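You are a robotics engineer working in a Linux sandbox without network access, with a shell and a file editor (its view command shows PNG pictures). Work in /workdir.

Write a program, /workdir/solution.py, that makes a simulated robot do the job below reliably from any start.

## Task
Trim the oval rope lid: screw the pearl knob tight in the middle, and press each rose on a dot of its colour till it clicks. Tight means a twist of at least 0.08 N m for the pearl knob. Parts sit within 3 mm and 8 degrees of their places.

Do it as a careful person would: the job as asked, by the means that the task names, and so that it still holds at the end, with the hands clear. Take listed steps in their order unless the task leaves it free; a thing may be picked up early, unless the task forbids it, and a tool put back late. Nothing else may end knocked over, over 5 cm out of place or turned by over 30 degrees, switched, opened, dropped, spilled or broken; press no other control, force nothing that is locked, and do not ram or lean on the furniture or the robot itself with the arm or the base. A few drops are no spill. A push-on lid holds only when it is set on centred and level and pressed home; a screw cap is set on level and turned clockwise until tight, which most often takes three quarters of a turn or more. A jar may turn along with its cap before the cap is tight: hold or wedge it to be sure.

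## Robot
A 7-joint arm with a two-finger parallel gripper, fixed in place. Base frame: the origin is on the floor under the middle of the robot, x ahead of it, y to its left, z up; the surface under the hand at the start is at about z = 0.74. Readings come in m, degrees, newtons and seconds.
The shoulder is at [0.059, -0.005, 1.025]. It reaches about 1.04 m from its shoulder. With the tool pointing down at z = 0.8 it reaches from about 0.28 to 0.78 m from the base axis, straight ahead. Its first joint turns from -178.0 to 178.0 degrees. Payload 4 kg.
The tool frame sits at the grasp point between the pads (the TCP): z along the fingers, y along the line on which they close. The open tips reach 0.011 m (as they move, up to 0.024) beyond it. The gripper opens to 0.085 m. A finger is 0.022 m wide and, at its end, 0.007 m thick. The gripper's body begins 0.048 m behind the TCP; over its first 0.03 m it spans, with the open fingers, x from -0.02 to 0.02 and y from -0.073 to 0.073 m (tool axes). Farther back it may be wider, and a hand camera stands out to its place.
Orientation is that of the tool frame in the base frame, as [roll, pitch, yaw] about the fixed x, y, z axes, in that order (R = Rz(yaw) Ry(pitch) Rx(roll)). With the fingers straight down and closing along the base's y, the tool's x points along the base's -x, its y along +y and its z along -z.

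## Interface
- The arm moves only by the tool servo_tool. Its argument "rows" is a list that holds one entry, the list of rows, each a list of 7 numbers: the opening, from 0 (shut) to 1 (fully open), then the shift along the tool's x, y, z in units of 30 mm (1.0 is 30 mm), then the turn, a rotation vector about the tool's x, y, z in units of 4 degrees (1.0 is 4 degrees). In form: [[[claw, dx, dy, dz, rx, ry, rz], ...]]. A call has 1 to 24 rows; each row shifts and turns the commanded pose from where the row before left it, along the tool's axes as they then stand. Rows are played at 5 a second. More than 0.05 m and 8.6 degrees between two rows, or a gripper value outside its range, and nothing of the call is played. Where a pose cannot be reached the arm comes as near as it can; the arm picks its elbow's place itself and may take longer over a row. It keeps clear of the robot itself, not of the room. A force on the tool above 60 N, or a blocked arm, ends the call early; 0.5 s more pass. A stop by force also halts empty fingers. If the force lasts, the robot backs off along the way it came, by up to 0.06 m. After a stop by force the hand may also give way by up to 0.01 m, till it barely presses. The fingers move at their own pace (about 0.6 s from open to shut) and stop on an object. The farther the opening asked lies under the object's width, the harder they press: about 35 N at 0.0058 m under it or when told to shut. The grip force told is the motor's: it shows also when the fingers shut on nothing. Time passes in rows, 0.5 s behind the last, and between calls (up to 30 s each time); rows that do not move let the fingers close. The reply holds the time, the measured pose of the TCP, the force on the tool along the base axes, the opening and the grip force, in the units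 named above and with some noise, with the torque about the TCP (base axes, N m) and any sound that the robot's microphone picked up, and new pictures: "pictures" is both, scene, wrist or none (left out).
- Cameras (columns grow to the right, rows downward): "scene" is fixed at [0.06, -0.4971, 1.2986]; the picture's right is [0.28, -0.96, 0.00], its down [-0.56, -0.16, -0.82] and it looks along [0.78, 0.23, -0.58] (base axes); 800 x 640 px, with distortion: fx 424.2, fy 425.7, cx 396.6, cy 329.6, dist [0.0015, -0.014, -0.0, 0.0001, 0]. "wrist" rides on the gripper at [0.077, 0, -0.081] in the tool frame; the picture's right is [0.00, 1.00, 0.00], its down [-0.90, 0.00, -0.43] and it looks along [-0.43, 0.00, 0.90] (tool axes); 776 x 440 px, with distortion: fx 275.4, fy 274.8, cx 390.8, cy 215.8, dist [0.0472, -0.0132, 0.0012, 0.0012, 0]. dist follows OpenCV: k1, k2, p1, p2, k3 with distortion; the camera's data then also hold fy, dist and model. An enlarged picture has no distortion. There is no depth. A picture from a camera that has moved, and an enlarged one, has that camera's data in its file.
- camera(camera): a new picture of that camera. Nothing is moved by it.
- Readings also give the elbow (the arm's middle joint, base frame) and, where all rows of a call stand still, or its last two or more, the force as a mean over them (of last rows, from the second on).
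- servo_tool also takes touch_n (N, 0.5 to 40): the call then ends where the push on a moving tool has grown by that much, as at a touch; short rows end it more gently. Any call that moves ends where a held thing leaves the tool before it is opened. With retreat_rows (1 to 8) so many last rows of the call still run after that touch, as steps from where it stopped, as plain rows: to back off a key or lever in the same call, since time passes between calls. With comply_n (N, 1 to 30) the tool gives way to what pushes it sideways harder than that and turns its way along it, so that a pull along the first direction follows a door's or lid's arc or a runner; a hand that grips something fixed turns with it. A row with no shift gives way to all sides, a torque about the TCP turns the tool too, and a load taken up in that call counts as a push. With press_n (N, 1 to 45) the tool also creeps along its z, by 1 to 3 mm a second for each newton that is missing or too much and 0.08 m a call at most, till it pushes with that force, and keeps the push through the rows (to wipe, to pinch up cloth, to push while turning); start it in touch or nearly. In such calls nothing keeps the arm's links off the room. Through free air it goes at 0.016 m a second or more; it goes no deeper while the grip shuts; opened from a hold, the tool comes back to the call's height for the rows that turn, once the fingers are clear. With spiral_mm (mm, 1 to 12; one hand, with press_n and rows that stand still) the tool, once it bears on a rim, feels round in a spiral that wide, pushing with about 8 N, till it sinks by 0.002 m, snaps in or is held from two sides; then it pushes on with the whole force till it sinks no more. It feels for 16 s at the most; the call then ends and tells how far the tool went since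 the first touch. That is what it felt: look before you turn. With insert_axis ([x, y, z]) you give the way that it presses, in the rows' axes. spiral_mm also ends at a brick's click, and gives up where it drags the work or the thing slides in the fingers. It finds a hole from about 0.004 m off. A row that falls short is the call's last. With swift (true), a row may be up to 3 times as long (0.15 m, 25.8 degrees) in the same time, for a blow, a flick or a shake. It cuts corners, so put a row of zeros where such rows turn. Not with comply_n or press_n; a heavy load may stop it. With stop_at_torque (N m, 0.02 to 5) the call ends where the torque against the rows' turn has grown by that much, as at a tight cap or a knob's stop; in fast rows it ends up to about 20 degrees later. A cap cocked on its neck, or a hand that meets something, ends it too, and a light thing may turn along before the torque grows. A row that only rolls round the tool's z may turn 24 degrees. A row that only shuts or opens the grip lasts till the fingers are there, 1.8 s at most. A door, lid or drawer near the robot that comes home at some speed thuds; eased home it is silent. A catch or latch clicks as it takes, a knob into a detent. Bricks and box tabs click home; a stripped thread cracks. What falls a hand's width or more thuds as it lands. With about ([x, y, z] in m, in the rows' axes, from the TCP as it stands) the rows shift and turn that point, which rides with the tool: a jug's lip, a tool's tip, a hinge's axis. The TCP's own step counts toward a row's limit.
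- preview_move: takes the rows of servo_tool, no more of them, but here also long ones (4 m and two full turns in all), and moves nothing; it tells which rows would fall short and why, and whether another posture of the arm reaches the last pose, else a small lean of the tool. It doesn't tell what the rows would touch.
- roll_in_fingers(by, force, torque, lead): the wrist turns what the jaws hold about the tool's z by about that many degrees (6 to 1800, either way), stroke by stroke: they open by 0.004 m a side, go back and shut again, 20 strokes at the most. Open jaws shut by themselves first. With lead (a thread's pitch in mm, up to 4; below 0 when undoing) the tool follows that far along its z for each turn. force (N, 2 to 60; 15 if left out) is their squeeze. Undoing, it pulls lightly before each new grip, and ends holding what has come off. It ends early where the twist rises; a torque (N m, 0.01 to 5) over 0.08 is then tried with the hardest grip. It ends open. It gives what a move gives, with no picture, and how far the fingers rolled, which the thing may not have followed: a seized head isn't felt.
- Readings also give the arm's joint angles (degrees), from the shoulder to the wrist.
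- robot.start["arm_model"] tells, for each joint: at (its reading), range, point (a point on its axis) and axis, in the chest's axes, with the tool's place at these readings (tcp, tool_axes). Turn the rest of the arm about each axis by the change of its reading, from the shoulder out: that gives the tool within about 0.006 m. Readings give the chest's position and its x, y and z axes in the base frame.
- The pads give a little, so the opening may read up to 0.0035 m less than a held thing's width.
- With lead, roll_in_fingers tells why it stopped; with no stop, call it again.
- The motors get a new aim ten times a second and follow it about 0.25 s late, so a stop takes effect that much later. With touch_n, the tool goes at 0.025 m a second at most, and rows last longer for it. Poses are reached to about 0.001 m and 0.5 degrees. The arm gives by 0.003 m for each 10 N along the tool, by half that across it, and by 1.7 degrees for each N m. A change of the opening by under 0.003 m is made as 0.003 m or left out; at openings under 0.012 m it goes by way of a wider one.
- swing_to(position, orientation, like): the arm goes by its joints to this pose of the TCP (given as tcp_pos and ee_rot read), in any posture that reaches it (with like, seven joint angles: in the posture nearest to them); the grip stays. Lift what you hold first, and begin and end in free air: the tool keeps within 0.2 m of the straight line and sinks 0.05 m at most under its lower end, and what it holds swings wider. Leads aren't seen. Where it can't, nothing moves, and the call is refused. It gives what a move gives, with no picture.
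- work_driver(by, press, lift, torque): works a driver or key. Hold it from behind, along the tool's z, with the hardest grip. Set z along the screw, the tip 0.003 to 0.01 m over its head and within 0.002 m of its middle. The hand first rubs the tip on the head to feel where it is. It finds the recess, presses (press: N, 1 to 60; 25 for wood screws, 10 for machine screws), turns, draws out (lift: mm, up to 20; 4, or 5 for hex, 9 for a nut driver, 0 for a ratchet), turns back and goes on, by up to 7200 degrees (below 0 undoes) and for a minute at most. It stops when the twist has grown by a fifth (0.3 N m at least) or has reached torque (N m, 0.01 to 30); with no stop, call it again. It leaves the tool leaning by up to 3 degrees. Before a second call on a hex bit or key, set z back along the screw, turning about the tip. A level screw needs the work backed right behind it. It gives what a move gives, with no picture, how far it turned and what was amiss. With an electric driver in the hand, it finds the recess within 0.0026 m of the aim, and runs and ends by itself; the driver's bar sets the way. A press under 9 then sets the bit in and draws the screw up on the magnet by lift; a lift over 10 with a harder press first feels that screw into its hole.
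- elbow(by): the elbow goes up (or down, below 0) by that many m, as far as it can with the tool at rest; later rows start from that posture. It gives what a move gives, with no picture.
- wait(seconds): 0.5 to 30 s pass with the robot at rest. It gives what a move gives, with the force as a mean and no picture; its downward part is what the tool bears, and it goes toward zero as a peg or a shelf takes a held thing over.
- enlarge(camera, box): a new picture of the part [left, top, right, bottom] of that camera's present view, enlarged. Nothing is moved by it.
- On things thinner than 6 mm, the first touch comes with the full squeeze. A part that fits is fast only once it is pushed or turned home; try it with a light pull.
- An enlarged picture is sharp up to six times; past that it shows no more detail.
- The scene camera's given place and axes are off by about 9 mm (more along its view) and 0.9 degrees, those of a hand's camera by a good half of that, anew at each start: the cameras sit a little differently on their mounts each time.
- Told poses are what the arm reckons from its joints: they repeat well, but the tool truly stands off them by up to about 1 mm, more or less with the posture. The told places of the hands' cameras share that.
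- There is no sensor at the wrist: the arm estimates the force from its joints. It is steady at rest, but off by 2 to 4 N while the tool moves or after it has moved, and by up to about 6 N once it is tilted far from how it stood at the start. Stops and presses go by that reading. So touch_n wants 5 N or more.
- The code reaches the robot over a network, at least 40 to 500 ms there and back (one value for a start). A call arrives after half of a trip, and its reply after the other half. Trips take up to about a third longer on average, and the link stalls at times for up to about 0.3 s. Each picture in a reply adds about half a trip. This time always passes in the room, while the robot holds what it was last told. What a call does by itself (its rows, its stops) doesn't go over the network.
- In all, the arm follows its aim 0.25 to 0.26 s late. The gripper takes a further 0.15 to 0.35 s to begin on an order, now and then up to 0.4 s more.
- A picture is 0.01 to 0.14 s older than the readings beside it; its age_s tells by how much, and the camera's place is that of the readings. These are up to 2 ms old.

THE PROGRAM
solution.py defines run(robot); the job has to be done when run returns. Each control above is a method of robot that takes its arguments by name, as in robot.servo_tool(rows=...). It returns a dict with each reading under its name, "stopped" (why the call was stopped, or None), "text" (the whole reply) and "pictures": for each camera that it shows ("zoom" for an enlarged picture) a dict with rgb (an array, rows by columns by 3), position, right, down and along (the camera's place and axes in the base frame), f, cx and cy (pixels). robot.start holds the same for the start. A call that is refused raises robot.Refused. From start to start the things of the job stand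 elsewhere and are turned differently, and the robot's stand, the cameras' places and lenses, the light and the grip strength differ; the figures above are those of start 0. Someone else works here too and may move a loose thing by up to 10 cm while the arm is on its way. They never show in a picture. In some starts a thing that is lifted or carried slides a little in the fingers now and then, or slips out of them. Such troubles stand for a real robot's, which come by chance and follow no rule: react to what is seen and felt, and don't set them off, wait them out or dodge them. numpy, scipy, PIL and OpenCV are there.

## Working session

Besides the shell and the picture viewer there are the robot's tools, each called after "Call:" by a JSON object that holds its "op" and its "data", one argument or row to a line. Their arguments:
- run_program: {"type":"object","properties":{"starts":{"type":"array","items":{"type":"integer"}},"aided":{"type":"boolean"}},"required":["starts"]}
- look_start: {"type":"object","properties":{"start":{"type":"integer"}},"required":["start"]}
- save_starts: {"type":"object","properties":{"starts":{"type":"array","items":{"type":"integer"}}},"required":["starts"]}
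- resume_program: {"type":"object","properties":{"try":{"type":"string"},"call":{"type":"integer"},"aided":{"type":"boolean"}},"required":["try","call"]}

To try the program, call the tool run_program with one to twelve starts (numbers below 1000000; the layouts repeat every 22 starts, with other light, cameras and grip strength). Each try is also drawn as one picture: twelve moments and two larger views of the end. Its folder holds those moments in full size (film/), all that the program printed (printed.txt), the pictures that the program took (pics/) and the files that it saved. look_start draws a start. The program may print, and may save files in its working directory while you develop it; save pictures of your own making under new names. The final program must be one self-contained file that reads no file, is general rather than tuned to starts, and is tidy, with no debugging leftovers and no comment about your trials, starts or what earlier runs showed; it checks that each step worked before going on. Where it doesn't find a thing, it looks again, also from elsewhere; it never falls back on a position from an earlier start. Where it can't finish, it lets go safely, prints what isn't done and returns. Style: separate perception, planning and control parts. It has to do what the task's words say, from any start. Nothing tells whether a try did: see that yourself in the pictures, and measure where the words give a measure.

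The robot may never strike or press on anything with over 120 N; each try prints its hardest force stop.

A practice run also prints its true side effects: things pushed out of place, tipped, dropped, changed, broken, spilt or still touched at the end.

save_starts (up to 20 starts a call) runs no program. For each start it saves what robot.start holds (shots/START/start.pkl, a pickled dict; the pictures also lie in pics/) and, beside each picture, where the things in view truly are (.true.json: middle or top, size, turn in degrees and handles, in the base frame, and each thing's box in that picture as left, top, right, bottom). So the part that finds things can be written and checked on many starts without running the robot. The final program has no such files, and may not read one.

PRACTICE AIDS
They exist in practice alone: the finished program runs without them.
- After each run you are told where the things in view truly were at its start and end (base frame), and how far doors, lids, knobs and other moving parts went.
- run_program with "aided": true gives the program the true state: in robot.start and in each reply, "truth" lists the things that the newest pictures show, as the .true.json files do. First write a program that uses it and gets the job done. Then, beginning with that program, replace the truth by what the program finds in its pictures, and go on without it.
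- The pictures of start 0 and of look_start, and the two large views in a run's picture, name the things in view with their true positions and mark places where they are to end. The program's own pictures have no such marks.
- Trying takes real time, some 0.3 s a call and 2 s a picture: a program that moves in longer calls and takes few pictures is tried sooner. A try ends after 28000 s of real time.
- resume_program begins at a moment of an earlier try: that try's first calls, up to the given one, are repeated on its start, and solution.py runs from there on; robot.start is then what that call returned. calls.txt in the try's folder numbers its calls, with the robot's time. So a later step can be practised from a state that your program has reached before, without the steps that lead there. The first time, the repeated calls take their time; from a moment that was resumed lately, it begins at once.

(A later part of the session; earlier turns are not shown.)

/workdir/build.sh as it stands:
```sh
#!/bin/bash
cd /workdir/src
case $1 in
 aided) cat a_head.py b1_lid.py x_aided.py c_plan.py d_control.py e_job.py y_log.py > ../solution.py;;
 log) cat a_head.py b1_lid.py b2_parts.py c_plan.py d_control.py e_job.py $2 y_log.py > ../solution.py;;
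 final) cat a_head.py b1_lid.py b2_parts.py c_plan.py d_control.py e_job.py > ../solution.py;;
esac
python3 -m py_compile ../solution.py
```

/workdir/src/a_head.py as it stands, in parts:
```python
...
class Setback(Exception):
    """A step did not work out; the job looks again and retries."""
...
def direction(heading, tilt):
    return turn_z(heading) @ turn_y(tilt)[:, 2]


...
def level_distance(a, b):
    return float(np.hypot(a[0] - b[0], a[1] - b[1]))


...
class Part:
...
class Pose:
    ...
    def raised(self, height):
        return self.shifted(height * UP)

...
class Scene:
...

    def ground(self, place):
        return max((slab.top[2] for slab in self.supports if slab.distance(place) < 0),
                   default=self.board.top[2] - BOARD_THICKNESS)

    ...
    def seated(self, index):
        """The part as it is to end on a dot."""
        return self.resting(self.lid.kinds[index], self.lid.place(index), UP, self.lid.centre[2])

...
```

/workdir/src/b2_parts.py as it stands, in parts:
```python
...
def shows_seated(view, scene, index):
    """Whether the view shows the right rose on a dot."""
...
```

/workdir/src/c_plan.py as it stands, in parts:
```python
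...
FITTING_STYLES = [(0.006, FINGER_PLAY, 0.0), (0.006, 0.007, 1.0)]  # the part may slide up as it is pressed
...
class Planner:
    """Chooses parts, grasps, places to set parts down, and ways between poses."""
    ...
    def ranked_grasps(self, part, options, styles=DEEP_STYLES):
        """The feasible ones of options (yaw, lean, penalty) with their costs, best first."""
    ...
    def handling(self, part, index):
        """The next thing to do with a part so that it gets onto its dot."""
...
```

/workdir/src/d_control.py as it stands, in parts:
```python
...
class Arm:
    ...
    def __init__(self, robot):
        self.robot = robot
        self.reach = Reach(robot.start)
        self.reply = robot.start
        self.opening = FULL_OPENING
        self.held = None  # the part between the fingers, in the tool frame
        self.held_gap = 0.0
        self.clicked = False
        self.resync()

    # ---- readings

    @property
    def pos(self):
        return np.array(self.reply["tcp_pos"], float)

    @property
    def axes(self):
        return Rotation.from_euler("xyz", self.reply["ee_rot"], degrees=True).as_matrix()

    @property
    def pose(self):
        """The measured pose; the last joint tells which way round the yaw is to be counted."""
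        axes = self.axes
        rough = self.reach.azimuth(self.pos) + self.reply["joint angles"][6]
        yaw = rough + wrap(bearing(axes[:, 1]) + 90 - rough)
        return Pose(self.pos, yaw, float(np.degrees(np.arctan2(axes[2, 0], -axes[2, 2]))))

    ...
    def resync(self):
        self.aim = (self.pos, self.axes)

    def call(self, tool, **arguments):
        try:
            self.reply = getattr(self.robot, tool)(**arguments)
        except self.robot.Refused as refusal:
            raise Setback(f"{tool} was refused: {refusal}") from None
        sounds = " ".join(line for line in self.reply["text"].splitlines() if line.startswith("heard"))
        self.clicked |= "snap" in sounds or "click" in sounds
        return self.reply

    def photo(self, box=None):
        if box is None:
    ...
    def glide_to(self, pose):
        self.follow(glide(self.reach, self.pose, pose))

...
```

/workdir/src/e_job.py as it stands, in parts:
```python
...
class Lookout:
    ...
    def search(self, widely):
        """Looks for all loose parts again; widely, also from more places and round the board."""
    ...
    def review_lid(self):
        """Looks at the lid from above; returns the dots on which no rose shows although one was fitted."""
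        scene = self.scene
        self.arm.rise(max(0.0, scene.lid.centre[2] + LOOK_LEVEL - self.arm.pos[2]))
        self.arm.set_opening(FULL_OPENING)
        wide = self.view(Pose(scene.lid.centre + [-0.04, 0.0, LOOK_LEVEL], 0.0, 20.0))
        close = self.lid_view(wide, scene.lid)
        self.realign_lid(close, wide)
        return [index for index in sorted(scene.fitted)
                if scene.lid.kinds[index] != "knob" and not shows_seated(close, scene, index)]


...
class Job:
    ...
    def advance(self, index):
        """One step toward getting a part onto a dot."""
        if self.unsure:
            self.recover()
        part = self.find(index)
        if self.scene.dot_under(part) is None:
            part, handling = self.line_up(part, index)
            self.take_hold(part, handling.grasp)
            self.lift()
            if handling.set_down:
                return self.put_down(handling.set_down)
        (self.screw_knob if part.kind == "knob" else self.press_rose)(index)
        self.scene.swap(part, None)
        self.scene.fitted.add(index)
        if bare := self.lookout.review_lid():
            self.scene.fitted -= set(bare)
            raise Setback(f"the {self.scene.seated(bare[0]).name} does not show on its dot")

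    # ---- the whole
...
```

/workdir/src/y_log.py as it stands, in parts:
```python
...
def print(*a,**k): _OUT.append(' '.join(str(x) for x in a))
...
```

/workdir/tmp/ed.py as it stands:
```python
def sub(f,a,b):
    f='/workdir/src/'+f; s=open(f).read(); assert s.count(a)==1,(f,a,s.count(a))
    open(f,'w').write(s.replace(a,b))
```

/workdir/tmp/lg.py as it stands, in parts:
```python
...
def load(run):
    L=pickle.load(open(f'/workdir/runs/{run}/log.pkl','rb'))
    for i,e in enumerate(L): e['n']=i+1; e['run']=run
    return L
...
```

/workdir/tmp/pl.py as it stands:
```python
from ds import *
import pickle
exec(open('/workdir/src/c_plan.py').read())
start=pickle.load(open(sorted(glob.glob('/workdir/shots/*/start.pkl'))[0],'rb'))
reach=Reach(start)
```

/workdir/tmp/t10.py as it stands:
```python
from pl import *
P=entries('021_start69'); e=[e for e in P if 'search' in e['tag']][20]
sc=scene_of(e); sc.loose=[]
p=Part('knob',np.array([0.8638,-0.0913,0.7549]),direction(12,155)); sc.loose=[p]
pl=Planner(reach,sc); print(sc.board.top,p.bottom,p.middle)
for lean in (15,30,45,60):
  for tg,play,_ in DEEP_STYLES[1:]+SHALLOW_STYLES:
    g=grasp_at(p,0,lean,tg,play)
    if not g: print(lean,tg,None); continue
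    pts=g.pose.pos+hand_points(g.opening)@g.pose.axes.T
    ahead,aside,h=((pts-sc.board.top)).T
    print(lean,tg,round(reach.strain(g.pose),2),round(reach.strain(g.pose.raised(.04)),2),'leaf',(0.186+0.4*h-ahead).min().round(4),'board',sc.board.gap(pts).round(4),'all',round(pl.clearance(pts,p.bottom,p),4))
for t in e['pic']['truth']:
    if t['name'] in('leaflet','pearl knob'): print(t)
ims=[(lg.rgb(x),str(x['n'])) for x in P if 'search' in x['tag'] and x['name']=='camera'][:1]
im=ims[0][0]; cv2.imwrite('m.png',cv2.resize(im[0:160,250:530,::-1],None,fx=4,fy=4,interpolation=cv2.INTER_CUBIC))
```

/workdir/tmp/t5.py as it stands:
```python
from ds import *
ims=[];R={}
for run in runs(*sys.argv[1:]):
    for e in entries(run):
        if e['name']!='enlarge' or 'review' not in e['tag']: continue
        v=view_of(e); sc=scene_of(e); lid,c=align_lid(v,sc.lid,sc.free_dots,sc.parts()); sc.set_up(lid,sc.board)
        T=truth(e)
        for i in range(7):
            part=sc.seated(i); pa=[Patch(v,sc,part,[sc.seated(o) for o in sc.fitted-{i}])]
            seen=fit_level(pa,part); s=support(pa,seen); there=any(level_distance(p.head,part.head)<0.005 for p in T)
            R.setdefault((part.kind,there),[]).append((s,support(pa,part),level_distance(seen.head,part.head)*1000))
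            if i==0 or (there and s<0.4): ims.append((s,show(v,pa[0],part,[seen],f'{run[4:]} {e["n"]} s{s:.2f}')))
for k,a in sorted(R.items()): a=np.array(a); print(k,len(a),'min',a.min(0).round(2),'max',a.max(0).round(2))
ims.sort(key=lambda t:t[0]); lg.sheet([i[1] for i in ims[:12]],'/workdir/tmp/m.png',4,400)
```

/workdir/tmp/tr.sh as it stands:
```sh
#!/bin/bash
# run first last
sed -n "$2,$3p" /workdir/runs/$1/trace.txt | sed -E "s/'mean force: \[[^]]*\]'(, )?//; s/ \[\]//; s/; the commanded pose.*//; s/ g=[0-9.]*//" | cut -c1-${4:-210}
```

```bash
cd /workdir/tmp && cat >> t10.py <<'E'
for head,h,t in (([0.8638,-0.0913,0.7549],12,155),([0.8669,-0.0924,0.757],3,139),([0.8644,-0.0914,0.7544],9,154)):
    p=Part('knob',np.array(head),direction(h,t)); sc.loose=[p]; pl=Planner(reach,sc)
    try: t0=time.time(); H=pl.handling(p,0); print(H.grasp.pose.pos,H.grasp.pose.yaw,H.grasp.pose.lean,H.set_down.pos,time.time()-t0)
    except Setback as s: print(s)
E
python3 t10.py | tail -3; sed -i 's/^            if i==0 or/            if i and not there and s>0.15: print(run,e["n"],i,round(s,2),min(level_distance(p.head,part.head) for p in T))\n            if i==0 or/' t5.py; python3 t5.py '018*' '021*' | grep -v "^(" | awk '{print $1,$3,$4,$5}' | sort | uniq -c | head -30; cd ..; ./build.sh log w_inject.py
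```

```text
[ 0.85585316 -0.09174313  0.77479725] 6.217248937900877e-15 30 [ 0.63710903 -0.27741559  0.79008982] 3.396639823913574
[ 0.85810694 -0.09236783  0.77688811] 0.0 30 [0.68099332 0.09873683 0.79008982] 3.8755674362182617
[ 0.85638459 -0.09164151  0.77431993] 2.6645352591003757e-15 30 [ 0.61679858 -0.27735229  0.79008982] 3.7953720092773438
      1 018_start33 1 0.66 0.005189778345736115
      1 018_start33 1 0.67 0.0066018251475960955
      1 018_start33 2 0.62 0.005941500925836553
      1 018_start33 3 0.83 0.005512056630640201
      1 018_start33 3 0.83 0.007294289069383308
      1 018_start33 6 0.62 0.006956321640162036
      1 021_start245 2 0.79 0.01922487030124053
      1 021_start245 2 0.79 0.019231773390087747
      1 021_start245 2 0.79 0.019790478777675022
      1 021_start245 2 0.8 0.01959874137615954
```

Call:
{"op": "run_program", "data": {
  "starts": [69,245,72,89,90,92,95,96],
  "aided": true
}}

```text
start 69: the program ran to its end; ended at 943 s after 393 calls; force stops 0; side effects: none; picture: runs/022_start69/film.png
truly, at the start (base frame, m): press rose middle [0.721, 0.02, 0.768], turned -40.0 degrees; press rose middle [0.661, -0.252, 0.768], turned -165.0 degrees; press rose middle [0.585, 0.046, 0.768], turned 26.0 degrees; press rose middle [0.675, 0.206, 0.768], turned 101.0 degrees; press rose middle [0.715, -0.249, 0.768], turned -75.0 degrees; press rose middle [0.751, -0.476, 0.768], turned 6.0 degrees; pearl knob middle [0.704, -0.314, 0.769], turned -77.0 degrees; oval rope lid middle [0.69, -0.09, 0.767], turned 0.0 degrees; purple work board middle [0.69, -0.15, 0.753], turned -90.0 degrees
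truly, at the end (base frame, m): press rose middle [0.771, -0.091, 0.785], turned -85.0 degrees; press rose middle [0.648, -0.134, 0.785], turned -174.0 degrees; press rose middle [0.728, -0.136, 0.785], turned -5.0 degrees; press rose middle [0.607, -0.089, 0.785], turned 31.0 degrees; press rose middle [0.73, -0.046, 0.785], turned -49.0 degrees; press rose middle [0.649, -0.045, 0.786], turned 3.0 degrees; pearl knob middle [0.689, -0.09, 0.79], turned 11.0 degrees; oval rope lid middle [0.689, -0.09, 0.767], turned -1.0 degrees; purple work board middle [0.69, -0.15, 0.753], turned -90.0 degrees; leaflet middle [0.972, -0.15, 0.873], turned -88.0 degrees
INJ pearl knob board [ 0.729 -0.328  0.771] 0.046 20
INJ red rose edge [ 0.748 -0.011  0.771] 0.042 42
INJ red rose lid [ 0.737 -0.041  0.771] 0.043 12
INJ pink rose near [ 0.646 -0.135  0.771] 0.029 12
INJ yellow rose edge [ 0.576 -0.128  0.771] 0.04 20
INJ yellow rose near [ 0.642 -0.052  0.771] 0.024 12
Done: the knob is tight and the six roses are home.

start 245: the program ran to its end; ended at 718 s after 308 calls; force stops 0; side effects: none; picture: runs/022_start245/film.png
truly, at the start (base frame, m): press rose middle [0.721, 0.02, 0.768], turned -40.0 degrees; press rose middle [0.661, -0.252, 0.768], turned -165.0 degrees; press rose middle [0.585, 0.046, 0.768], turned 26.0 degrees; press rose middle [0.675, 0.206, 0.768], turned 101.0 degrees; press rose middle [0.715, -0.249, 0.768], turned -75.0 degrees; press rose middle [0.751, -0.476, 0.768], turned 6.0 degrees; pearl knob middle [0.704, -0.314, 0.769], turned -77.0 degrees; napkin middle [0.625, 0.412, 0.759], its own corners [[0.63, 0.525, 0.741], [0.667, 0.433, 0.741], [0.585, 0.319, 0.741], [0.54, 0.472, 0.741]], 33% lying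 open
truly, at the end (base frame, m): press rose middle [0.771, -0.091, 0.785], turned -136.0 degrees; press rose middle [0.649, -0.136, 0.785], turned -51.0 degrees; press rose middle [0.729, -0.136, 0.785], turned 45.0 degrees; press rose middle [0.607, -0.091, 0.785], turned 135.0 degrees; press rose middle [0.729, -0.046, 0.785], turned -48.0 degrees; press rose middle [0.649, -0.046, 0.785], turned 47.0 degrees; pearl knob middle [0.689, -0.091, 0.79], turned -8.0 degrees; oval rope lid middle [0.689, -0.091, 0.767], turned 0.0 degrees; purple work board middle [0.69, -0.15, 0.753], turned -90.0 degrees; leaflet middle [0.972, -0.15, 0.873], turned -88.0 degrees
Trying again: the red rose is not between the fingers
Trying again: the pink rose is not where it was
INJ pink rose lid [ 0.676 -0.049  0.771] 0.052 27
INJ yellow rose board [ 0.712 -0.38   0.771] 0.055 22
Done: the knob is tight and the six roses are home.

start 72: the program ran to its end; ended at 812 s after 396 calls; force stops 0; side effects: none; picture: runs/022_start72/film.png
truly, at the start (base frame, m): press rose middle [0.679, -0.039, 0.768], turned -18.0 degrees; press rose middle [0.756, -0.126, 0.768], turned 171.0 degrees; press rose middle [0.579, 0.317, 0.768], turned 110.0 degrees; press rose middle [0.618, 0.442, 0.768], turned -106.0 degrees; press rose middle [0.648, 0.283, 0.768], turned -132.0 degrees; press rose middle [0.766, -0.242, 0.768], turned 25.0 degrees; pearl knob middle [0.733, -0.014, 0.769], turned 10.0 degrees; oval rope lid middle [0.69, 0.11, 0.767], turned 0.0 degrees; purple work board middle [0.69, 0.05, 0.753], turned -90.0 degrees
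truly, at the end (base frame, m): press rose middle [0.771, 0.109, 0.785], turned -8.0 degrees; press rose middle [0.649, 0.065, 0.785], turned -123.0 degrees; press rose middle [0.729, 0.064, 0.785], turned 54.0 degrees; press rose middle [0.607, 0.11, 0.785], turned -95.0 degrees; press rose middle [0.729, 0.154, 0.785], turned 72.0 degrees; press rose middle [0.649, 0.155, 0.785], turned 51.0 degrees; pearl knob middle [0.689, 0.109, 0.79], turned 48.0 degrees; oval rope lid middle [0.689, 0.109, 0.767], turned 0.0 degrees; purple work board middle [0.69, 0.05, 0.753], turned -90.0 degrees; leaflet middle [0.975, 0.117, 0.873], turned -92.0 degrees
INJ pearl knob near [0.691 0.112 0.771] 0.034 0
INJ red rose far [0.8   0.389 0.771] 0.046 20
INJ pink rose lid [0.688 0.078 0.771] 0.05 12
INJ pink rose near [0.646 0.057 0.771] 0.027 20
Trying again: the pink rose is not between the fingers
INJ yellow rose board [ 0.767 -0.048  0.771] 0.055 27
Done: the knob is tight and the six roses are home.

start 89: the program ran to its end; ended at 657 s after 318 calls; force stops 0; side effects: none; picture: runs/022_start89/film.png
truly, at the start (base frame, m): press rose middle [0.634, 0.124, 0.768], turned -31.0 degrees; press rose middle [0.8, -0.172, 0.768], turned 45.0 degrees; press rose middle [0.616, 0.301, 0.768], turned 153.0 degrees; press rose middle [0.682, 0.334, 0.768], turned 32.0 degrees; press rose middle [0.773, -0.101, 0.768], turned -101.0 degrees; press rose middle [0.664, -0.366, 0.768], turned -25.0 degrees; pearl knob middle [0.683, -0.21, 0.769], turned -115.0 degrees
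truly, at the end (base frame, m): press rose middle [0.771, 0.009, 0.785], turned -110.0 degrees; press rose middle [0.649, -0.035, 0.785], turned 51.0 degrees; press rose middle [0.65, 0.055, 0.785], turned -164.0 degrees; press rose middle [0.607, 0.011, 0.785], turned 25.0 degrees; press rose middle [0.73, 0.054, 0.785], turned -95.0 degrees; press rose middle [0.729, -0.036, 0.785], turned 3.0 degrees; pearl knob middle [0.689, 0.01, 0.79], turned -176.0 degrees; oval rope lid middle [0.689, 0.01, 0.767], turned -1.0 degrees; purple work board middle [0.69, -0.05, 0.753], turned -90.0 degrees; leaflet middle [0.973, -0.088, 0.873], turned -92.0 degrees
Trying again: the pearl knob is not where it was
INJ pearl knob far [ 0.8   -0.211  0.77 ] 0.059 20
INJ red rose board [ 0.788 -0.127  0.77 ] 0.053 27
INJ pink rose board [ 0.691 -0.164  0.77 ] 0.043 12
INJ yellow rose lid [0.664 0.045 0.77 ] 0.049 12
Done: the knob is tight and the six roses are home.

start 90: the program ran to its end; ended at 813 s after 390 calls; force stops 0; side effects: none; picture: runs/022_start90/film.png
truly, at the start (base frame, m): press rose middle [0.789, 0.042, 0.768], turned -164.0 degrees; press rose middle [0.656, -0.197, 0.768], turned 2.0 degrees; press rose middle [0.67, 0.103, 0.768], turned 144.0 degrees; press rose middle [0.568, 0.028, 0.768], turned 109.0 degrees; press rose middle [0.716, 0.031, 0.768], turned -104.0 degrees; press rose middle [0.671, -0.526, 0.768], turned -99.0 degrees; pearl knob middle [0.682, -0.333, 0.769], turned -45.0 degrees
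truly, at the end (base frame, m): press rose middle [0.771, -0.091, 0.785], turned -170.0 degrees; press rose middle [0.649, -0.134, 0.785], turned -11.0 degrees; press rose middle [0.729, -0.135, 0.785], turned 124.0 degrees; press rose middle [0.607, -0.089, 0.785], turned 136.0 degrees; press rose middle [0.73, -0.045, 0.785], turned -167.0 degrees; press rose middle [0.65, -0.044, 0.785], turned -109.0 degrees; pearl knob middle [0.689, -0.09, 0.79], turned 44.0 degrees; oval rope lid middle [0.689, -0.09, 0.767], turned -1.0 degrees; purple work board middle [0.69, -0.15, 0.753], turned -90.0 degrees; leaflet middle [0.973, -0.21, 0.873], turned -89.0 degrees
INJ pearl knob edge [ 0.574 -0.053  0.772] 0.058 15
INJ red rose edge [ 0.654 -0.002  0.772] 0.04 12
Trying again: the pink rose is not where it was
INJ pink rose edge [0.697 0.002 0.772] 0.055 12
INJ yellow rose lid [ 0.719 -0.074  0.772] 0.048 20
Done: the knob is tight and the six roses are home.

start 92: the program ran to its end; ended at 953 s after 439 calls; force stops 0; side effects: none; picture: runs/022_start92/film.png
truly, at the start (base frame, m): press rose middle [0.638, 0.213, 0.768], turned -88.0 degrees; press rose middle [0.626, -0.011, 0.768], turned -71.0 degrees; press rose middle [0.61, 0.272, 0.768], turned 155.0 degrees; press rose middle [0.557, 0.361, 0.768], turned 126.0 degrees; press rose middle [0.719, 0.27, 0.768], turned 93.0 degrees; press rose middle [0.717, -0.224, 0.768], turned 59.0 degrees; pearl knob middle [0.771, -0.081, 0.769], turned -72.0 degrees; oval rope lid middle [0.69, 0.11, 0.767], turned 0.0 degrees; purple work board middle [0.69, 0.05, 0.753], turned -90.0 degrees
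truly, at the end (base frame, m): press rose middle [0.771, 0.109, 0.785], turned -178.0 degrees; press rose middle [0.649, 0.064, 0.785], turned 0.0 degrees; press rose middle [0.729, 0.064, 0.785], turned -138.0 degrees; press rose middle [0.607, 0.109, 0.785], turned 137.0 degrees; press rose middle [0.729, 0.154, 0.785], turned 120.0 degrees; press rose middle [0.649, 0.154, 0.785], turned 84.0 degrees; pearl knob middle [0.689, 0.109, 0.79], turned 60.0 degrees; oval rope lid middle [0.689, 0.109, 0.767], turned 0.0 degrees; purple work board middle [0.69, 0.05, 0.753], turned -90.0 degrees; leaflet middle [0.967, -0.035, 0.873], turned -90.0 degrees
INJ pearl knob far [0.8   0.234 0.77 ] 0.045 20
INJ red rose board [0.589 0.368 0.77 ] 0.051 20
INJ red rose near [0.616 0.119 0.77 ] 0.034 27
INJ pink rose lid [0.727 0.101 0.77 ] 0.037 27
INJ pink rose edge [0.814 0.1   0.77 ] 0.056 26
INJ yellow rose edge [0.793 0.158 0.77 ] 0.056 12
Done: the knob is tight and the six roses are home.

start 95: the program ran to its end; ended at 1024 s after 464 calls; force stops 0; side effects: none; picture: runs/022_start95/film.png
truly, at the start (base frame, m): press rose middle [0.77, 0.098, 0.768], turned -166.0 degrees; press rose middle [0.709, -0.159, 0.768], turned 90.0 degrees; press rose middle [0.632, 0.282, 0.768], turned 176.0 degrees; press rose middle [0.552, 0.09, 0.768], turned 28.0 degrees; press rose middle [0.704, 0.126, 0.768], turned 21.0 degrees; press rose middle [0.665, -0.43, 0.768], turned 87.0 degrees; pearl knob middle [0.619, -0.256, 0.769], turned 100.0 degrees
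truly, at the end (base frame, m): press rose middle [0.771, -0.041, 0.785], turned 161.0 degrees; press rose middle [0.648, -0.084, 0.785], turned 138.0 degrees; press rose middle [0.65, 0.006, 0.785], turned 171.0 degrees; press rose middle [0.607, -0.038, 0.785], turned -70.0 degrees; press rose middle [0.73, 0.005, 0.785], turned 5.0 degrees; press rose middle [0.728, -0.085, 0.785], turned 93.0 degrees; pearl knob middle [0.689, -0.04, 0.79], turned -159.0 degrees; oval rope lid middle [0.689, -0.04, 0.767], turned -1.0 degrees; purple work board middle [0.69, -0.1, 0.753], turned -90.0 degrees; leaflet middle [0.968, -0.115, 0.873], turned -91.0 degrees
INJ pearl knob edge [0.746 0.041 0.771] 0.057 30
INJ red rose board [0.797 0.202 0.771] 0.058 12
Trying again: the red rose is not where it was
INJ red rose edge [ 0.575 -0.003  0.771] 0.048 12
INJ pink rose edge [0.59  0.016 0.771] 0.06 20
INJ pink rose edge [0.594 0.019 0.771] 0.049 20
INJ yellow rose board [ 0.784 -0.276  0.771] 0.043 20
INJ yellow rose far [0.55  0.199 0.771] 0.037 12
Done: the knob is tight and the six roses are home.

start 96: the program ran to its end; ended at 956 s after 450 calls; force stops 0; side effects: none; picture: runs/022_start96/film.png
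truly, at the start (base frame, m): press rose middle [0.672, -0.201, 0.768], turned 28.0 degrees; press rose middle [0.77, -0.294, 0.768], turned -16.0 degrees; press rose middle [0.69, 0.17, 0.768], turned 73.0 degrees; press rose middle [0.597, 0.223, 0.768], turned 82.0 degrees; press rose middle [0.617, 0.062, 0.768], turned -109.0 degrees; press rose middle [0.812, -0.452, 0.768], turned 122.0 degrees; pearl knob middle [0.66, -0.28, 0.769], turned 60.0 degrees; oval rope lid middle [0.69, -0.09, 0.767], turned 0.0 degrees; purple work board middle [0.69, -0.15, 0.753], turned -90.0 degrees
truly, at the end (base frame, m): press rose middle [0.607, -0.091, 0.785], turned -151.0 degrees; press rose middle [0.649, -0.136, 0.785], turned -13.0 degrees; press rose middle [0.729, -0.135, 0.785], turned 55.0 degrees; press rose middle [0.771, -0.09, 0.785], turned 56.0 degrees; press rose middle [0.729, -0.045, 0.785], turned 173.0 degrees; press rose middle [0.649, -0.046, 0.785], turned 116.0 degrees; pearl knob middle [0.689, -0.09, 0.79], turned 94.0 degrees; oval rope lid middle [0.689, -0.09, 0.767], turned 0.0 degrees; purple work board middle [0.69, -0.15, 0.753], turned -90.0 degrees; leaflet middle [0.965, -0.15, 0.873], turned -89.0 degrees
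Trying again: the pearl knob is not where it was
INJ pearl knob lid [ 0.612 -0.116  0.773] 0.057 30
INJ red rose edge [ 0.815 -0.094  0.773] 0.043 27
INJ red rose board [0.567 0.173 0.773] 0.047 12
Trying again: the pink rose is not between the fingers
INJ pink rose near [ 0.646 -0.139  0.773] 0.028 12
Trying again: the yellow rose is not between the fingers
Done: the knob is tight and the six roses are home.
```

```bash
cd /workdir && for r in runs/022_* runs/021_*; do echo -n "$r snaps=$(grep -c snap $r/trace.txt) tops=$(grep -c 'press_rose/touch_top/feel_to' $r/trace.txt); "; done; echo; n=$(wc -l < runs/022_start69/trace.txt); tmp/tr.sh 022_start69 $((n-28)) $n 220 | sed -E "s/ q=\[[^]]*\]//"; python3 - <<'E'
import sys; sys.path.insert(0,'/workdir/tmp')
from lg import *
L=load('022_start69'); e=[e for e in L if 'pic' in e][-2]
for t in e['pic']['truth']: print(t)
E
```

```text
runs/022_start245 snaps=6 tops=0; runs/022_start69 snaps=6 tops=1; runs/022_start72 snaps=6 tops=0; runs/022_start89 snaps=6 tops=0; runs/022_start90 snaps=6 tops=0; runs/022_start92 snaps=6 tops=0; runs/022_start95 snaps=6 tops=0; runs/022_start96 snaps=6 tops=0; runs/021_start245 snaps=5 tops=0; runs/021_start66 snaps=6 tops=2; runs/021_start69 snaps=6 tops=0; runs/021_start71 snaps=6 tops=0; runs/021_start72 snaps=6 tops=0; runs/021_start75 snaps=6 tops=0; runs/021_start76 snaps=6 tops=0; runs/021_start77 snaps=6 tops=0; 
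#371 line_up/inspect/enlarged/photo enlarge
   >inspect_part yellow upright [0.6396, -0.0586, 0.7931] h0 t0 from yellow upright [0.6395, -0.0584, 0.7931] h0 t0
   >fitting_pose [0.6483, -0.0454, 0.8023] yaw45 lean12
   >handling [0.6377, -0.0593, 0.8023] yaw20 lean12 w0.030 play0.016 -> None
#372 t=896.6 take_hold/follow  p=[0.6371, -0.0584, 0.8313] F=[1.4, -0.5, -0.6] T=0.01 o=0.0465 
#373 t=899.1 take_hold/feel_to {'touch_n': 9.0} p=[0.6376, -0.0579, 0.803] F=[1.3, -1.3, -0.3] T=0.16 o=0.0465 
#374 t=900.5 take_hold/grip/set_opening  p=[0.6375, -0.058, 0.8031] F=[0.9, -0.8, -0.2] T=0.06 o=0.03
#375 t=902.2 lift/feel_to {'touch_n': 12.0} p=[0.6375, -0.0572, 0.8159] F=[0.9, -0.2, -2.3] T=-0.15 o=0.03 
   >fitting_pose [0.648, -0.0439, 0.803] yaw-5 lean12
#376 t=904.5 press_rose/_drop/set_on_peg/travel/follow  p=[0.6484, -0.0426, 0.8205] F=[0.8, 0.5, -0.8] T=-0.04 o=0.03 
#377 t=905.8 press_rose/_drop/set_on_peg/follow  p=[0.6471, -0.0424, 0.8175] F=[2.8, -0.3, 0.2] T=0.12 o=0.03 
#378 t=908.0 press_rose/_drop/set_on_peg/feel_to {'touch_n': 6.0} p=[0.6475, -0.0428, 0.8098] F=[1.4, -1.1, 0.8] T=0.19 o=0.03 ["stopped in row 7: the force on the tool changed by as much as
#379 t=910.1 press_rose/_drop/set_on_peg/press {'press_n': 6} p=[0.6479, -0.0432, 0.8098] F=[-0.2, -1.1, 5.0] T=0.19 o=0.03
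#380 t=920.9 press_rose/_drop/set_on_peg/press {'press_n': 8, 'spiral_mm': 5} p=[0.6412, -0.0477, 0.8033] F=[1.1, 0.2, 0.2] T=0.11 o=0.03 ['the tool went since the first touch: [-0.0067, -0.
#381 t=922.9 press_rose/press_till_click/press {'press_n': 15} p=[0.6423, -0.0477, 0.8028] F=[-0.9, 0.2, 14.1] T=0.1 o=0.03
#382 t=925.0 press_rose/press_till_click/press {'press_n': 25} p=[0.6444, -0.0477, 0.8022] F=[-1.5, 0.9, 23.5] T=0.11 o=0.03
#383 t=927.3 press_rose/press_till_click/press {'press_n': 35} p=[0.649, -0.0449, 0.7965] F=[2.5, 2.5, 34.2] T=-0.05 o=0.0309 ['heard: snap']
#384 t=929.4 press_rose/press_till_click/press {'press_n': 1} p=[0.6475, -0.0452, 0.7981] F=[5.9, 0.5, 1.9] T=-0.2 o=0.0309 ['heard: pop']
#385 t=931.2 press_rose/release/set_opening  p=[0.6476, -0.0451, 0.798] F=[2.8, -0.3, -1.5] T=-0.21 o=0.0471
#386 t=932.9 press_rose/rise  p=[0.6448, -0.0456, 0.8347] F=[1.4, 0.0, -2.1] T=-0.19 o=0.0471 
#387 t=934.8 review_lid/rise  p=[0.6422, -0.0464, 0.878] F=[1.7, 0.2, -2.3] T=-0.13 o=0.0471 
#388 t=936.3 review_lid/set_opening  p=[0.6422, -0.0463, 0.8782] F=[1.7, 0.2, -2.2] T=-0.13 o=0.0852
#389 t=938.0 review_lid/view/glide_to/follow  p=[0.6458, -0.0911, 0.878] F=[2.5, 0.0, -1.9] T=-0.04 o=0.0852 
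#390 t=939.2 review_lid/view/glide_to/follow  p=[0.6492, -0.0895, 0.8808] F=[2.1, 0.2, -1.2] T=-0.08 o=0.0852 
#391 review_lid/view/photo camera
#392 review_lid/lid_view/enlarged/photo enlarge
   >align_lid 0/0 d=[0. 0. 0.] 0.0
#393 t=942.6 retire/get_clear/rise  p=[0.649, -0.0894, 0.9302] F=[1.7, -0.6, -1.8] T=-0.22 o=0.0852 
Done: the knob is tight and the six roses are home.
{'name': 'press rose', 'centre': [0.771, -0.091, 0.785], 'size': [0.032, 0.032, 0.027], 'yaw': -85.0, 'tilt': 0, 'foot_top_z': [0.771, 0.798]}
{'name': 'press rose', 'centre': [0.648, -0.134, 0.785], 'size': [0.032, 0.032, 0.027], 'yaw': -174.0, 'tilt': 0, 'foot_top_z': [0.771, 0.798]}
{'name': 'press rose', 'centre': [0.728, -0.136, 0.785], 'size': [0.032, 0.032, 0.027], 'yaw': -5.0, 'tilt': 0, 'foot_top_z': [0.771, 0.798]}
{'name': 'press rose', 'centre': [0.607, -0.089, 0.785], 'size': [0.032, 0.032, 0.027], 'yaw': 31.0, 'tilt': 0, 'foot_top_z': [0.771, 0.798]}
{'name': 'press rose', 'centre': [0.73, -0.046, 0.785], 'size': [0.032, 0.032, 0.027], 'yaw': -49.0, 'tilt': 0, 'foot_top_z': [0.771, 0.798]}
{'name': 'press rose', 'centre': [0.649, -0.045, 0.786], 'size': [0.032, 0.032, 0.027], 'yaw': 3.0, 'tilt': 0, 'foot_top_z': [0.772, 0.799]}
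{'name': 'pearl knob', 'centre': [0.689, -0.09, 0.79], 'size': [0.03, 0.029, 0.037], 'yaw': 11.0, 'tilt': 0, 'foot_top_z': [0.771, 0.808]}
{'name': 'oval rope lid', 'centre': [0.689, -0.09, 0.767], 'size': [0.23, 0.15, 0.025], 'yaw': -1.0, 'tilt': 0, 'foot_top_z': [0.755, 0.78]}
{'name': 'purple work board', 'centre': [0.69, -0.15, 0.753], 'size': [0.88, 0.32, 0.026], 'yaw': -90.0, 'tilt': 0, 'foot_top_z': [0.74, 0.766]}
{'name': 'leaflet', 'centre': [0.972, -0.15, 0.873], 'size': [0.42, 0.193, 0.265], 'yaw': -88.0, 'tilt': 0, 'foot_top_z': [0.74, 1.005]}
```

```bash
cd /workdir && cat runs/*/trace.txt runs/*/printed.txt 2>/dev/null | grep -o "heard: [a-z ,]*" | sort | uniq -c; grep -l "pop" runs/*/trace.txt; grep -h -B2 "heard: .*pop" runs/*/trace.txt | cut -c1-200; python3 - <<'E'
import re,glob,numpy as np
R=[]
for f in glob.glob('/workdir/runs/02[0-2]*/trace.txt'):
    L=open(f).read().split('\n')
    for a,b,c in zip(L,L[1:],L[2:]):
        if "{'press_n': 1}" in b and 'touch_top' not in a:
            g=lambda l,k:[float(x) for x in re.search(k+r'=\[([^]]*)\]',l).group(1).split(',')]
            R.append((int(re.search(r"press_n': (\d+)",a).group(1)),g(a,'F')[2],g(b,'F')[2],np.hypot(*g(b,'F')[:2]),(g(b,'p')[2]-g(a,'p')[2])*1000,(g(c,'p')[2]-g(b,'p')[2])*1000))
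R=np.array(R)
for k in np.unique(R[:,0]):
    a=R[R[:,0]==k]; print(k,len(a),'F before/after/lat, dz unload, dz release: min',a.min(0)[1:].round(1),'mean',a.mean(0)[1:].round(1),'max',a.max(0)[1:].round(1))
E
```

```text
      1 heard: pop
    387 heard: snap
      3 heard: thud
runs/022_start69/trace.txt
#382 t=925.0 press_rose/press_till_click/press {'press_n': 25} p=[0.6444, -0.0477, 0.8022] F=[-1.5, 0.9, 23.5] T=0.11 o=0.03 g=24.7 q=[0, 44, 8, 93, -12, 29, 10] ['mean force: [-2.28, 0.77, 22.33]']
#383 t=927.3 press_rose/press_till_click/press {'press_n': 35} p=[0.649, -0.0449, 0.7965] F=[2.5, 2.5, 34.2] T=-0.05 o=0.0309 g=24.8 q=[1, 45, 9, 93, -12, 28, 9] ['mean force: [2.42, 2.29, 30.15]', 'h
#384 t=929.4 press_rose/press_till_click/press {'press_n': 1} p=[0.6475, -0.0452, 0.7981] F=[5.9, 0.5, 1.9] T=-0.2 o=0.0309 g=25.2 q=[2, 45, 9, 92, -12, 30, 9] ['mean force: [7.93, 1.0, 8.14]', 'heard
6.0 4 F before/after/lat, dz unload, dz release: min [ 5.   0.4  0.2  0.  -1.9] mean [ 5.4  1.2  1.7  0.  -0.8] max [ 5.8  1.7  2.9  0.1 -0.3]
8.0 14 F before/after/lat, dz unload, dz release: min [-1.5 -0.5  0.1 -0.1 -2. ] mean [ 0.6  0.9  1.5 -0.  -0.3] max [1.8 2.2 3.6 0.  0.6]
15.0 13 F before/after/lat, dz unload, dz release: min [12.6 -0.5  1.5  0.  -2.1] mean [14.   1.2  3.1  0.1  5. ] max [15.5  2.7  4.8  0.5 38.5]
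25.0 87 F before/after/lat, dz unload, dz release: min [22.4  0.5  0.9 -0.2 -3.3] mean [23.9  2.   3.4  0.1 -0.6] max [26.1  4.4  7.4  0.8 40.2]
35.0 4 F before/after/lat, dz unload, dz release: min [30.3  1.9  2.7  0.1 -1.9] mean [33.1  2.7  4.9  0.5 -1. ] max [34.7  3.1  7.2  1.6  0. ]
45.0 4 F before/after/lat, dz unload, dz release: min [39.5  2.3  1.8  0.2 -2. ] mean [42.7  3.2  4.3  0.5 -0.5] max [45.3  4.2  5.3  1.1  0.1]
```

```bash
cd /workdir/tmp && python3 - <<'E'
from ed import sub
sub('d_control.py','''        self.clicked = False
        self.resync()
''','''        self.clicked = False
        self.pops = []  # where the tool was when something was heard to come off
        self.resync()
''')
sub('d_control.py','''        self.clicked |= "snap" in sounds or "click" in sounds
''','''        self.clicked |= "snap" in sounds or "click" in sounds
        if "pop" in sounds:
            self.pops.append(self.pos)
''')
sub('a_head.py','''    def ground(self, place):
''','''    @property
    def fitted_roses(self):
        return [index for index in sorted(self.fitted) if self.lid.kinds[index] != "knob"]

    def ground(self, place):
''')
sub('e_job.py','''        return [index for index in sorted(scene.fitted)
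                if scene.lid.kinds[index] != "knob" and not shows_seated(close, scene, index)]
''','''        return [index for index in scene.fitted_roses if not shows_seated(close, scene, index)]
''')
sub('e_job.py','''        if bare := self.lookout.review_lid():
            self.scene.fitted -= set(bare)
            raise Setback(f"the {self.scene.seated(bare[0]).name} does not show on its dot")
''','''        self.check_roses()

    def check_roses(self):
        """Strikes off the fitted roses that do not show on their dots or were heard to come off."""
        scene, pops = self.scene, self.arm.pops
        undone = self.lookout.review_lid()
        while pops and scene.fitted_roses:
            place = pops.pop()
            undone.append(min(scene.fitted_roses, key=lambda index: level_distance(place, scene.lid.place(index))))
        if undone:
            scene.fitted -= set(undone)
            raise Setback(f"the {scene.seated(undone[0]).name} is not fast on its dot")
''')
E
cd .. && ./build.sh log && grep -n "^#38[2-6]\|^ *38[2-6]" runs/022_start69/calls.txt | cut -c1-160; head -3 runs/022_start69/calls.txt | cut -c1-200
```

```text
382:382 925.0 s servo_tool
383:383 927.3 s servo_tool
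384:384 929.4 s servo_tool
385:385 931.2 s servo_tool
386:386 932.9 s servo_tool
1 7.6 s swing_to
2 8.9 s servo_tool
3 9.2 s camera
```

```bash
cd /workdir && cat > src/w_cock.py <<'E'


_fg=Planner.fitting_grasps; _n=[0]; _L=[0]
def _fg2(self,part):
    if part.kind=='knob' and _n[0]==0:
        return self.ranked_grasps(part,[(yaw,_L[0],0.0) for yaw in range(-180,180,10)],FITTING_STYLES)
    return _fg(self,part)
Planner.fitting_grasps=_fg2
_sop=Job.set_on_peg
def _sop2(job,index,riding):
    if index==0 and _n[0]==0:
        _n[0]=1; print('INJ cock',job.arm.pose.lean)
        job.arm.glide_to(replace(job.arm.pose,lean=0.0).raised(0.01))
    return _sop(job,index,riding)
Job.set_on_peg=_sop2
_pr=Job.press_rose
def _pr2(job,index):
    _pr(job,index)
    if _n[0]==1: _n[0]=2; job.arm.pops.append(job.arm.pos); print('INJ pop')
Job.press_rose=_pr2
_prep=Job.prepare
def _prep2(job):
    r=_prep(job); _L[0]={0:8.0,1:14.0,2:22.0}[int(abs(job.scene.lid.centre[1])*1000+5)//10%3]; return r
Job.prepare=_prep2
KINDS_ONLY=1
_tl=Job.trim_lid
def _adv(job,index,_a=Job.advance):
    if len(job.scene.fitted)>=2 and _n[0]==2 and not job.unsure: raise SystemError('enough')
    return _a(job,index)
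Job.advance=_adv
E
./build.sh log w_cock.py
```

```text
(no output)
```

Call:
{"op": "run_program", "data": {
  "starts": [91,93,97],
  "aided": true
}}

```text
start 91: the program ran to its end; ended at 379 s after 116 calls; force stops 0; side effects: none; picture: runs/023_start91/film.png
truly, at the start (base frame, m): press rose middle [0.721, 0.02, 0.768], turned -40.0 degrees; press rose middle [0.661, -0.252, 0.768], turned -165.0 degrees; press rose middle [0.585, 0.046, 0.768], turned 26.0 degrees; press rose middle [0.675, 0.206, 0.768], turned 101.0 degrees; press rose middle [0.715, -0.249, 0.768], turned -75.0 degrees; press rose middle [0.751, -0.476, 0.768], turned 6.0 degrees; pearl knob middle [0.704, -0.314, 0.769], turned -77.0 degrees; napkin middle [0.625, 0.412, 0.759], its own corners [[0.63, 0.525, 0.741], [0.667, 0.433, 0.741], [0.585, 0.319, 0.741], [0.54, 0.472, 0.741]], 33% lying open
truly, at the end (base frame, m): press rose middle [0.772, -0.092, 0.785], turned -137.0 degrees; press rose middle [0.661, -0.252, 0.768], turned -165.0 degrees; press rose middle [0.585, 0.046, 0.768], turned 26.0 degrees; press rose middle [0.675, 0.206, 0.768], turned 101.0 degrees; press rose middle [0.715, -0.249, 0.768], turned -75.0 degrees; press rose middle [0.751, -0.476, 0.768], turned 6.0 degrees; pearl knob middle [0.69, -0.09, 0.79], turned -106.0 degrees; oval rope lid middle [0.69, -0.09, 0.767], turned -1.0 degrees; purple work board middle [0.69, -0.15, 0.753], turned -90.0 degrees; leaflet middle [0.972, -0.15, 0.873], turned -88.0 degrees
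CRASH tion.py", line 1684, in run
    try: _run(_Rec(robot))
         ~~~~^^^^^^^^^^^^^
  File "solution.py", line 1594, in run
    job.trim_lid()
    ~~~~~~~~~~~~^^
  File "solution.py", line 1575, in trim_lid
    self.advance(index)
    ~~~~~~~~~~~~^^^^^^^
  File "solution.py", line 1625, in _adv
    if len(job.scene.fitted)>=2 and _n[0]==2 and not job.unsure: raise SystemError('enough')
                                                                 ^^^^^^^^^^^^^^^^^^^^^^^^^^^
SystemError: enough

INJ cock 8.200110876466466
INJ pop
Trying again: the red rose is not fast on its dot

start 93: the program ran to its end; ended at 341 s after 124 calls; force stops 0; side effects: none; picture: runs/023_start93/film.png
truly, at the start (base frame, m): press rose middle [0.712, -0.033, 0.768], turned -32.0 degrees; press rose middle [0.831, -0.073, 0.768], turned -18.0 degrees; press rose middle [0.658, 0.398, 0.768], turned 25.0 degrees; press rose middle [0.575, 0.24, 0.768], turned 112.0 degrees; press rose middle [0.636, 0.222, 0.768], turned 42.0 degrees; press rose middle [0.596, -0.08, 0.768], turned -128.0 degrees; pearl knob middle [0.78, -0.111, 0.769], turned 103.0 degrees; purple work board middle [0.69, 0.05, 0.753], turned -90.0 degrees; oval rope lid middle [0.69, 0.11, 0.767], turned 0.0 degrees
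truly, at the end (base frame, m): press rose middle [0.772, 0.108, 0.785], turned -23.0 degrees; press rose middle [0.831, -0.073, 0.768], turned -18.0 degrees; press rose middle [0.658, 0.398, 0.768], turned 25.0 degrees; press rose middle [0.575, 0.24, 0.768], turned 112.0 degrees; press rose middle [0.636, 0.222, 0.768], turned 42.0 degrees; press rose middle [0.596, -0.08, 0.768], turned -128.0 degrees; pearl knob middle [0.69, 0.11, 0.79], turned -8.0 degrees; oval rope lid middle [0.69, 0.11, 0.767], turned -1.0 degrees; purple work board middle [0.69, 0.05, 0.753], turned -90.0 degrees; leaflet middle [0.973, 0.03, 0.873], turned -92.0 degrees
CRASH tion.py", line 1684, in run
    try: _run(_Rec(robot))
         ~~~~^^^^^^^^^^^^^
  File "solution.py", line 1594, in run
    job.trim_lid()
    ~~~~~~~~~~~~^^
  File "solution.py", line 1575, in trim_lid
    self.advance(index)
    ~~~~~~~~~~~~^^^^^^^
  File "solution.py", line 1625, in _adv
    if len(job.scene.fitted)>=2 and _n[0]==2 and not job.unsure: raise SystemError('enough')
                                                                 ^^^^^^^^^^^^^^^^^^^^^^^^^^^
SystemError: enough

INJ cock 22.200030528604476
INJ pop
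Trying again: the red rose is not fast on its dot

start 97: the program ran to its end; ended at 304 s after 112 calls; force stops 0; side effects: none; picture: runs/023_start97/film.png
truly, at the start (base frame, m): press rose middle [0.676, 0.133, 0.768], turned -112.0 degrees; press rose middle [0.754, -0.18, 0.768], turned -92.0 degrees; press rose middle [0.56, 0.158, 0.768], turned 99.0 degrees; press rose middle [0.651, 0.286, 0.768], turned -14.0 degrees; press rose middle [0.629, -0.192, 0.768], turned 14.0 degrees; press rose middle [0.732, -0.435, 0.768], turned 163.0 degrees; pearl knob middle [0.686, -0.241, 0.769], turned -13.0 degrees; oval rope lid middle [0.69, -0.04, 0.767], turned 0.0 degrees
truly, at the end (base frame, m): press rose middle [0.773, -0.042, 0.785], turned -125.0 degrees; press rose middle [0.754, -0.18, 0.768], turned -92.0 degrees; press rose middle [0.56, 0.158, 0.768], turned 99.0 degrees; press rose middle [0.651, 0.286, 0.768], turned -14.0 degrees; press rose middle [0.629, -0.192, 0.768], turned 14.0 degrees; press rose middle [0.732, -0.435, 0.768], turned 163.0 degrees; pearl knob middle [0.691, -0.04, 0.79], turned -172.0 degrees; oval rope lid middle [0.691, -0.04, 0.767], turned -1.0 degrees; purple work board middle [0.69, -0.1, 0.753], turned -90.0 degrees; leaflet middle [0.97, -0.083, 0.873], turned -90.0 degrees
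CRASH tion.py", line 1684, in run
    try: _run(_Rec(robot))
         ~~~~^^^^^^^^^^^^^
  File "solution.py", line 1594, in run
    job.trim_lid()
    ~~~~~~~~~~~~^^
  File "solution.py", line 1575, in trim_lid
    self.advance(index)
    ~~~~~~~~~~~~^^^^^^^
  File "solution.py", line 1625, in _adv
    if len(job.scene.fitted)>=2 and _n[0]==2 and not job.unsure: raise SystemError('enough')
                                                                 ^^^^^^^^^^^^^^^^^^^^^^^^^^^
SystemError: enough

INJ cock 13.900020349980197
INJ pop
Trying again: the red rose is not fast on its dot
```

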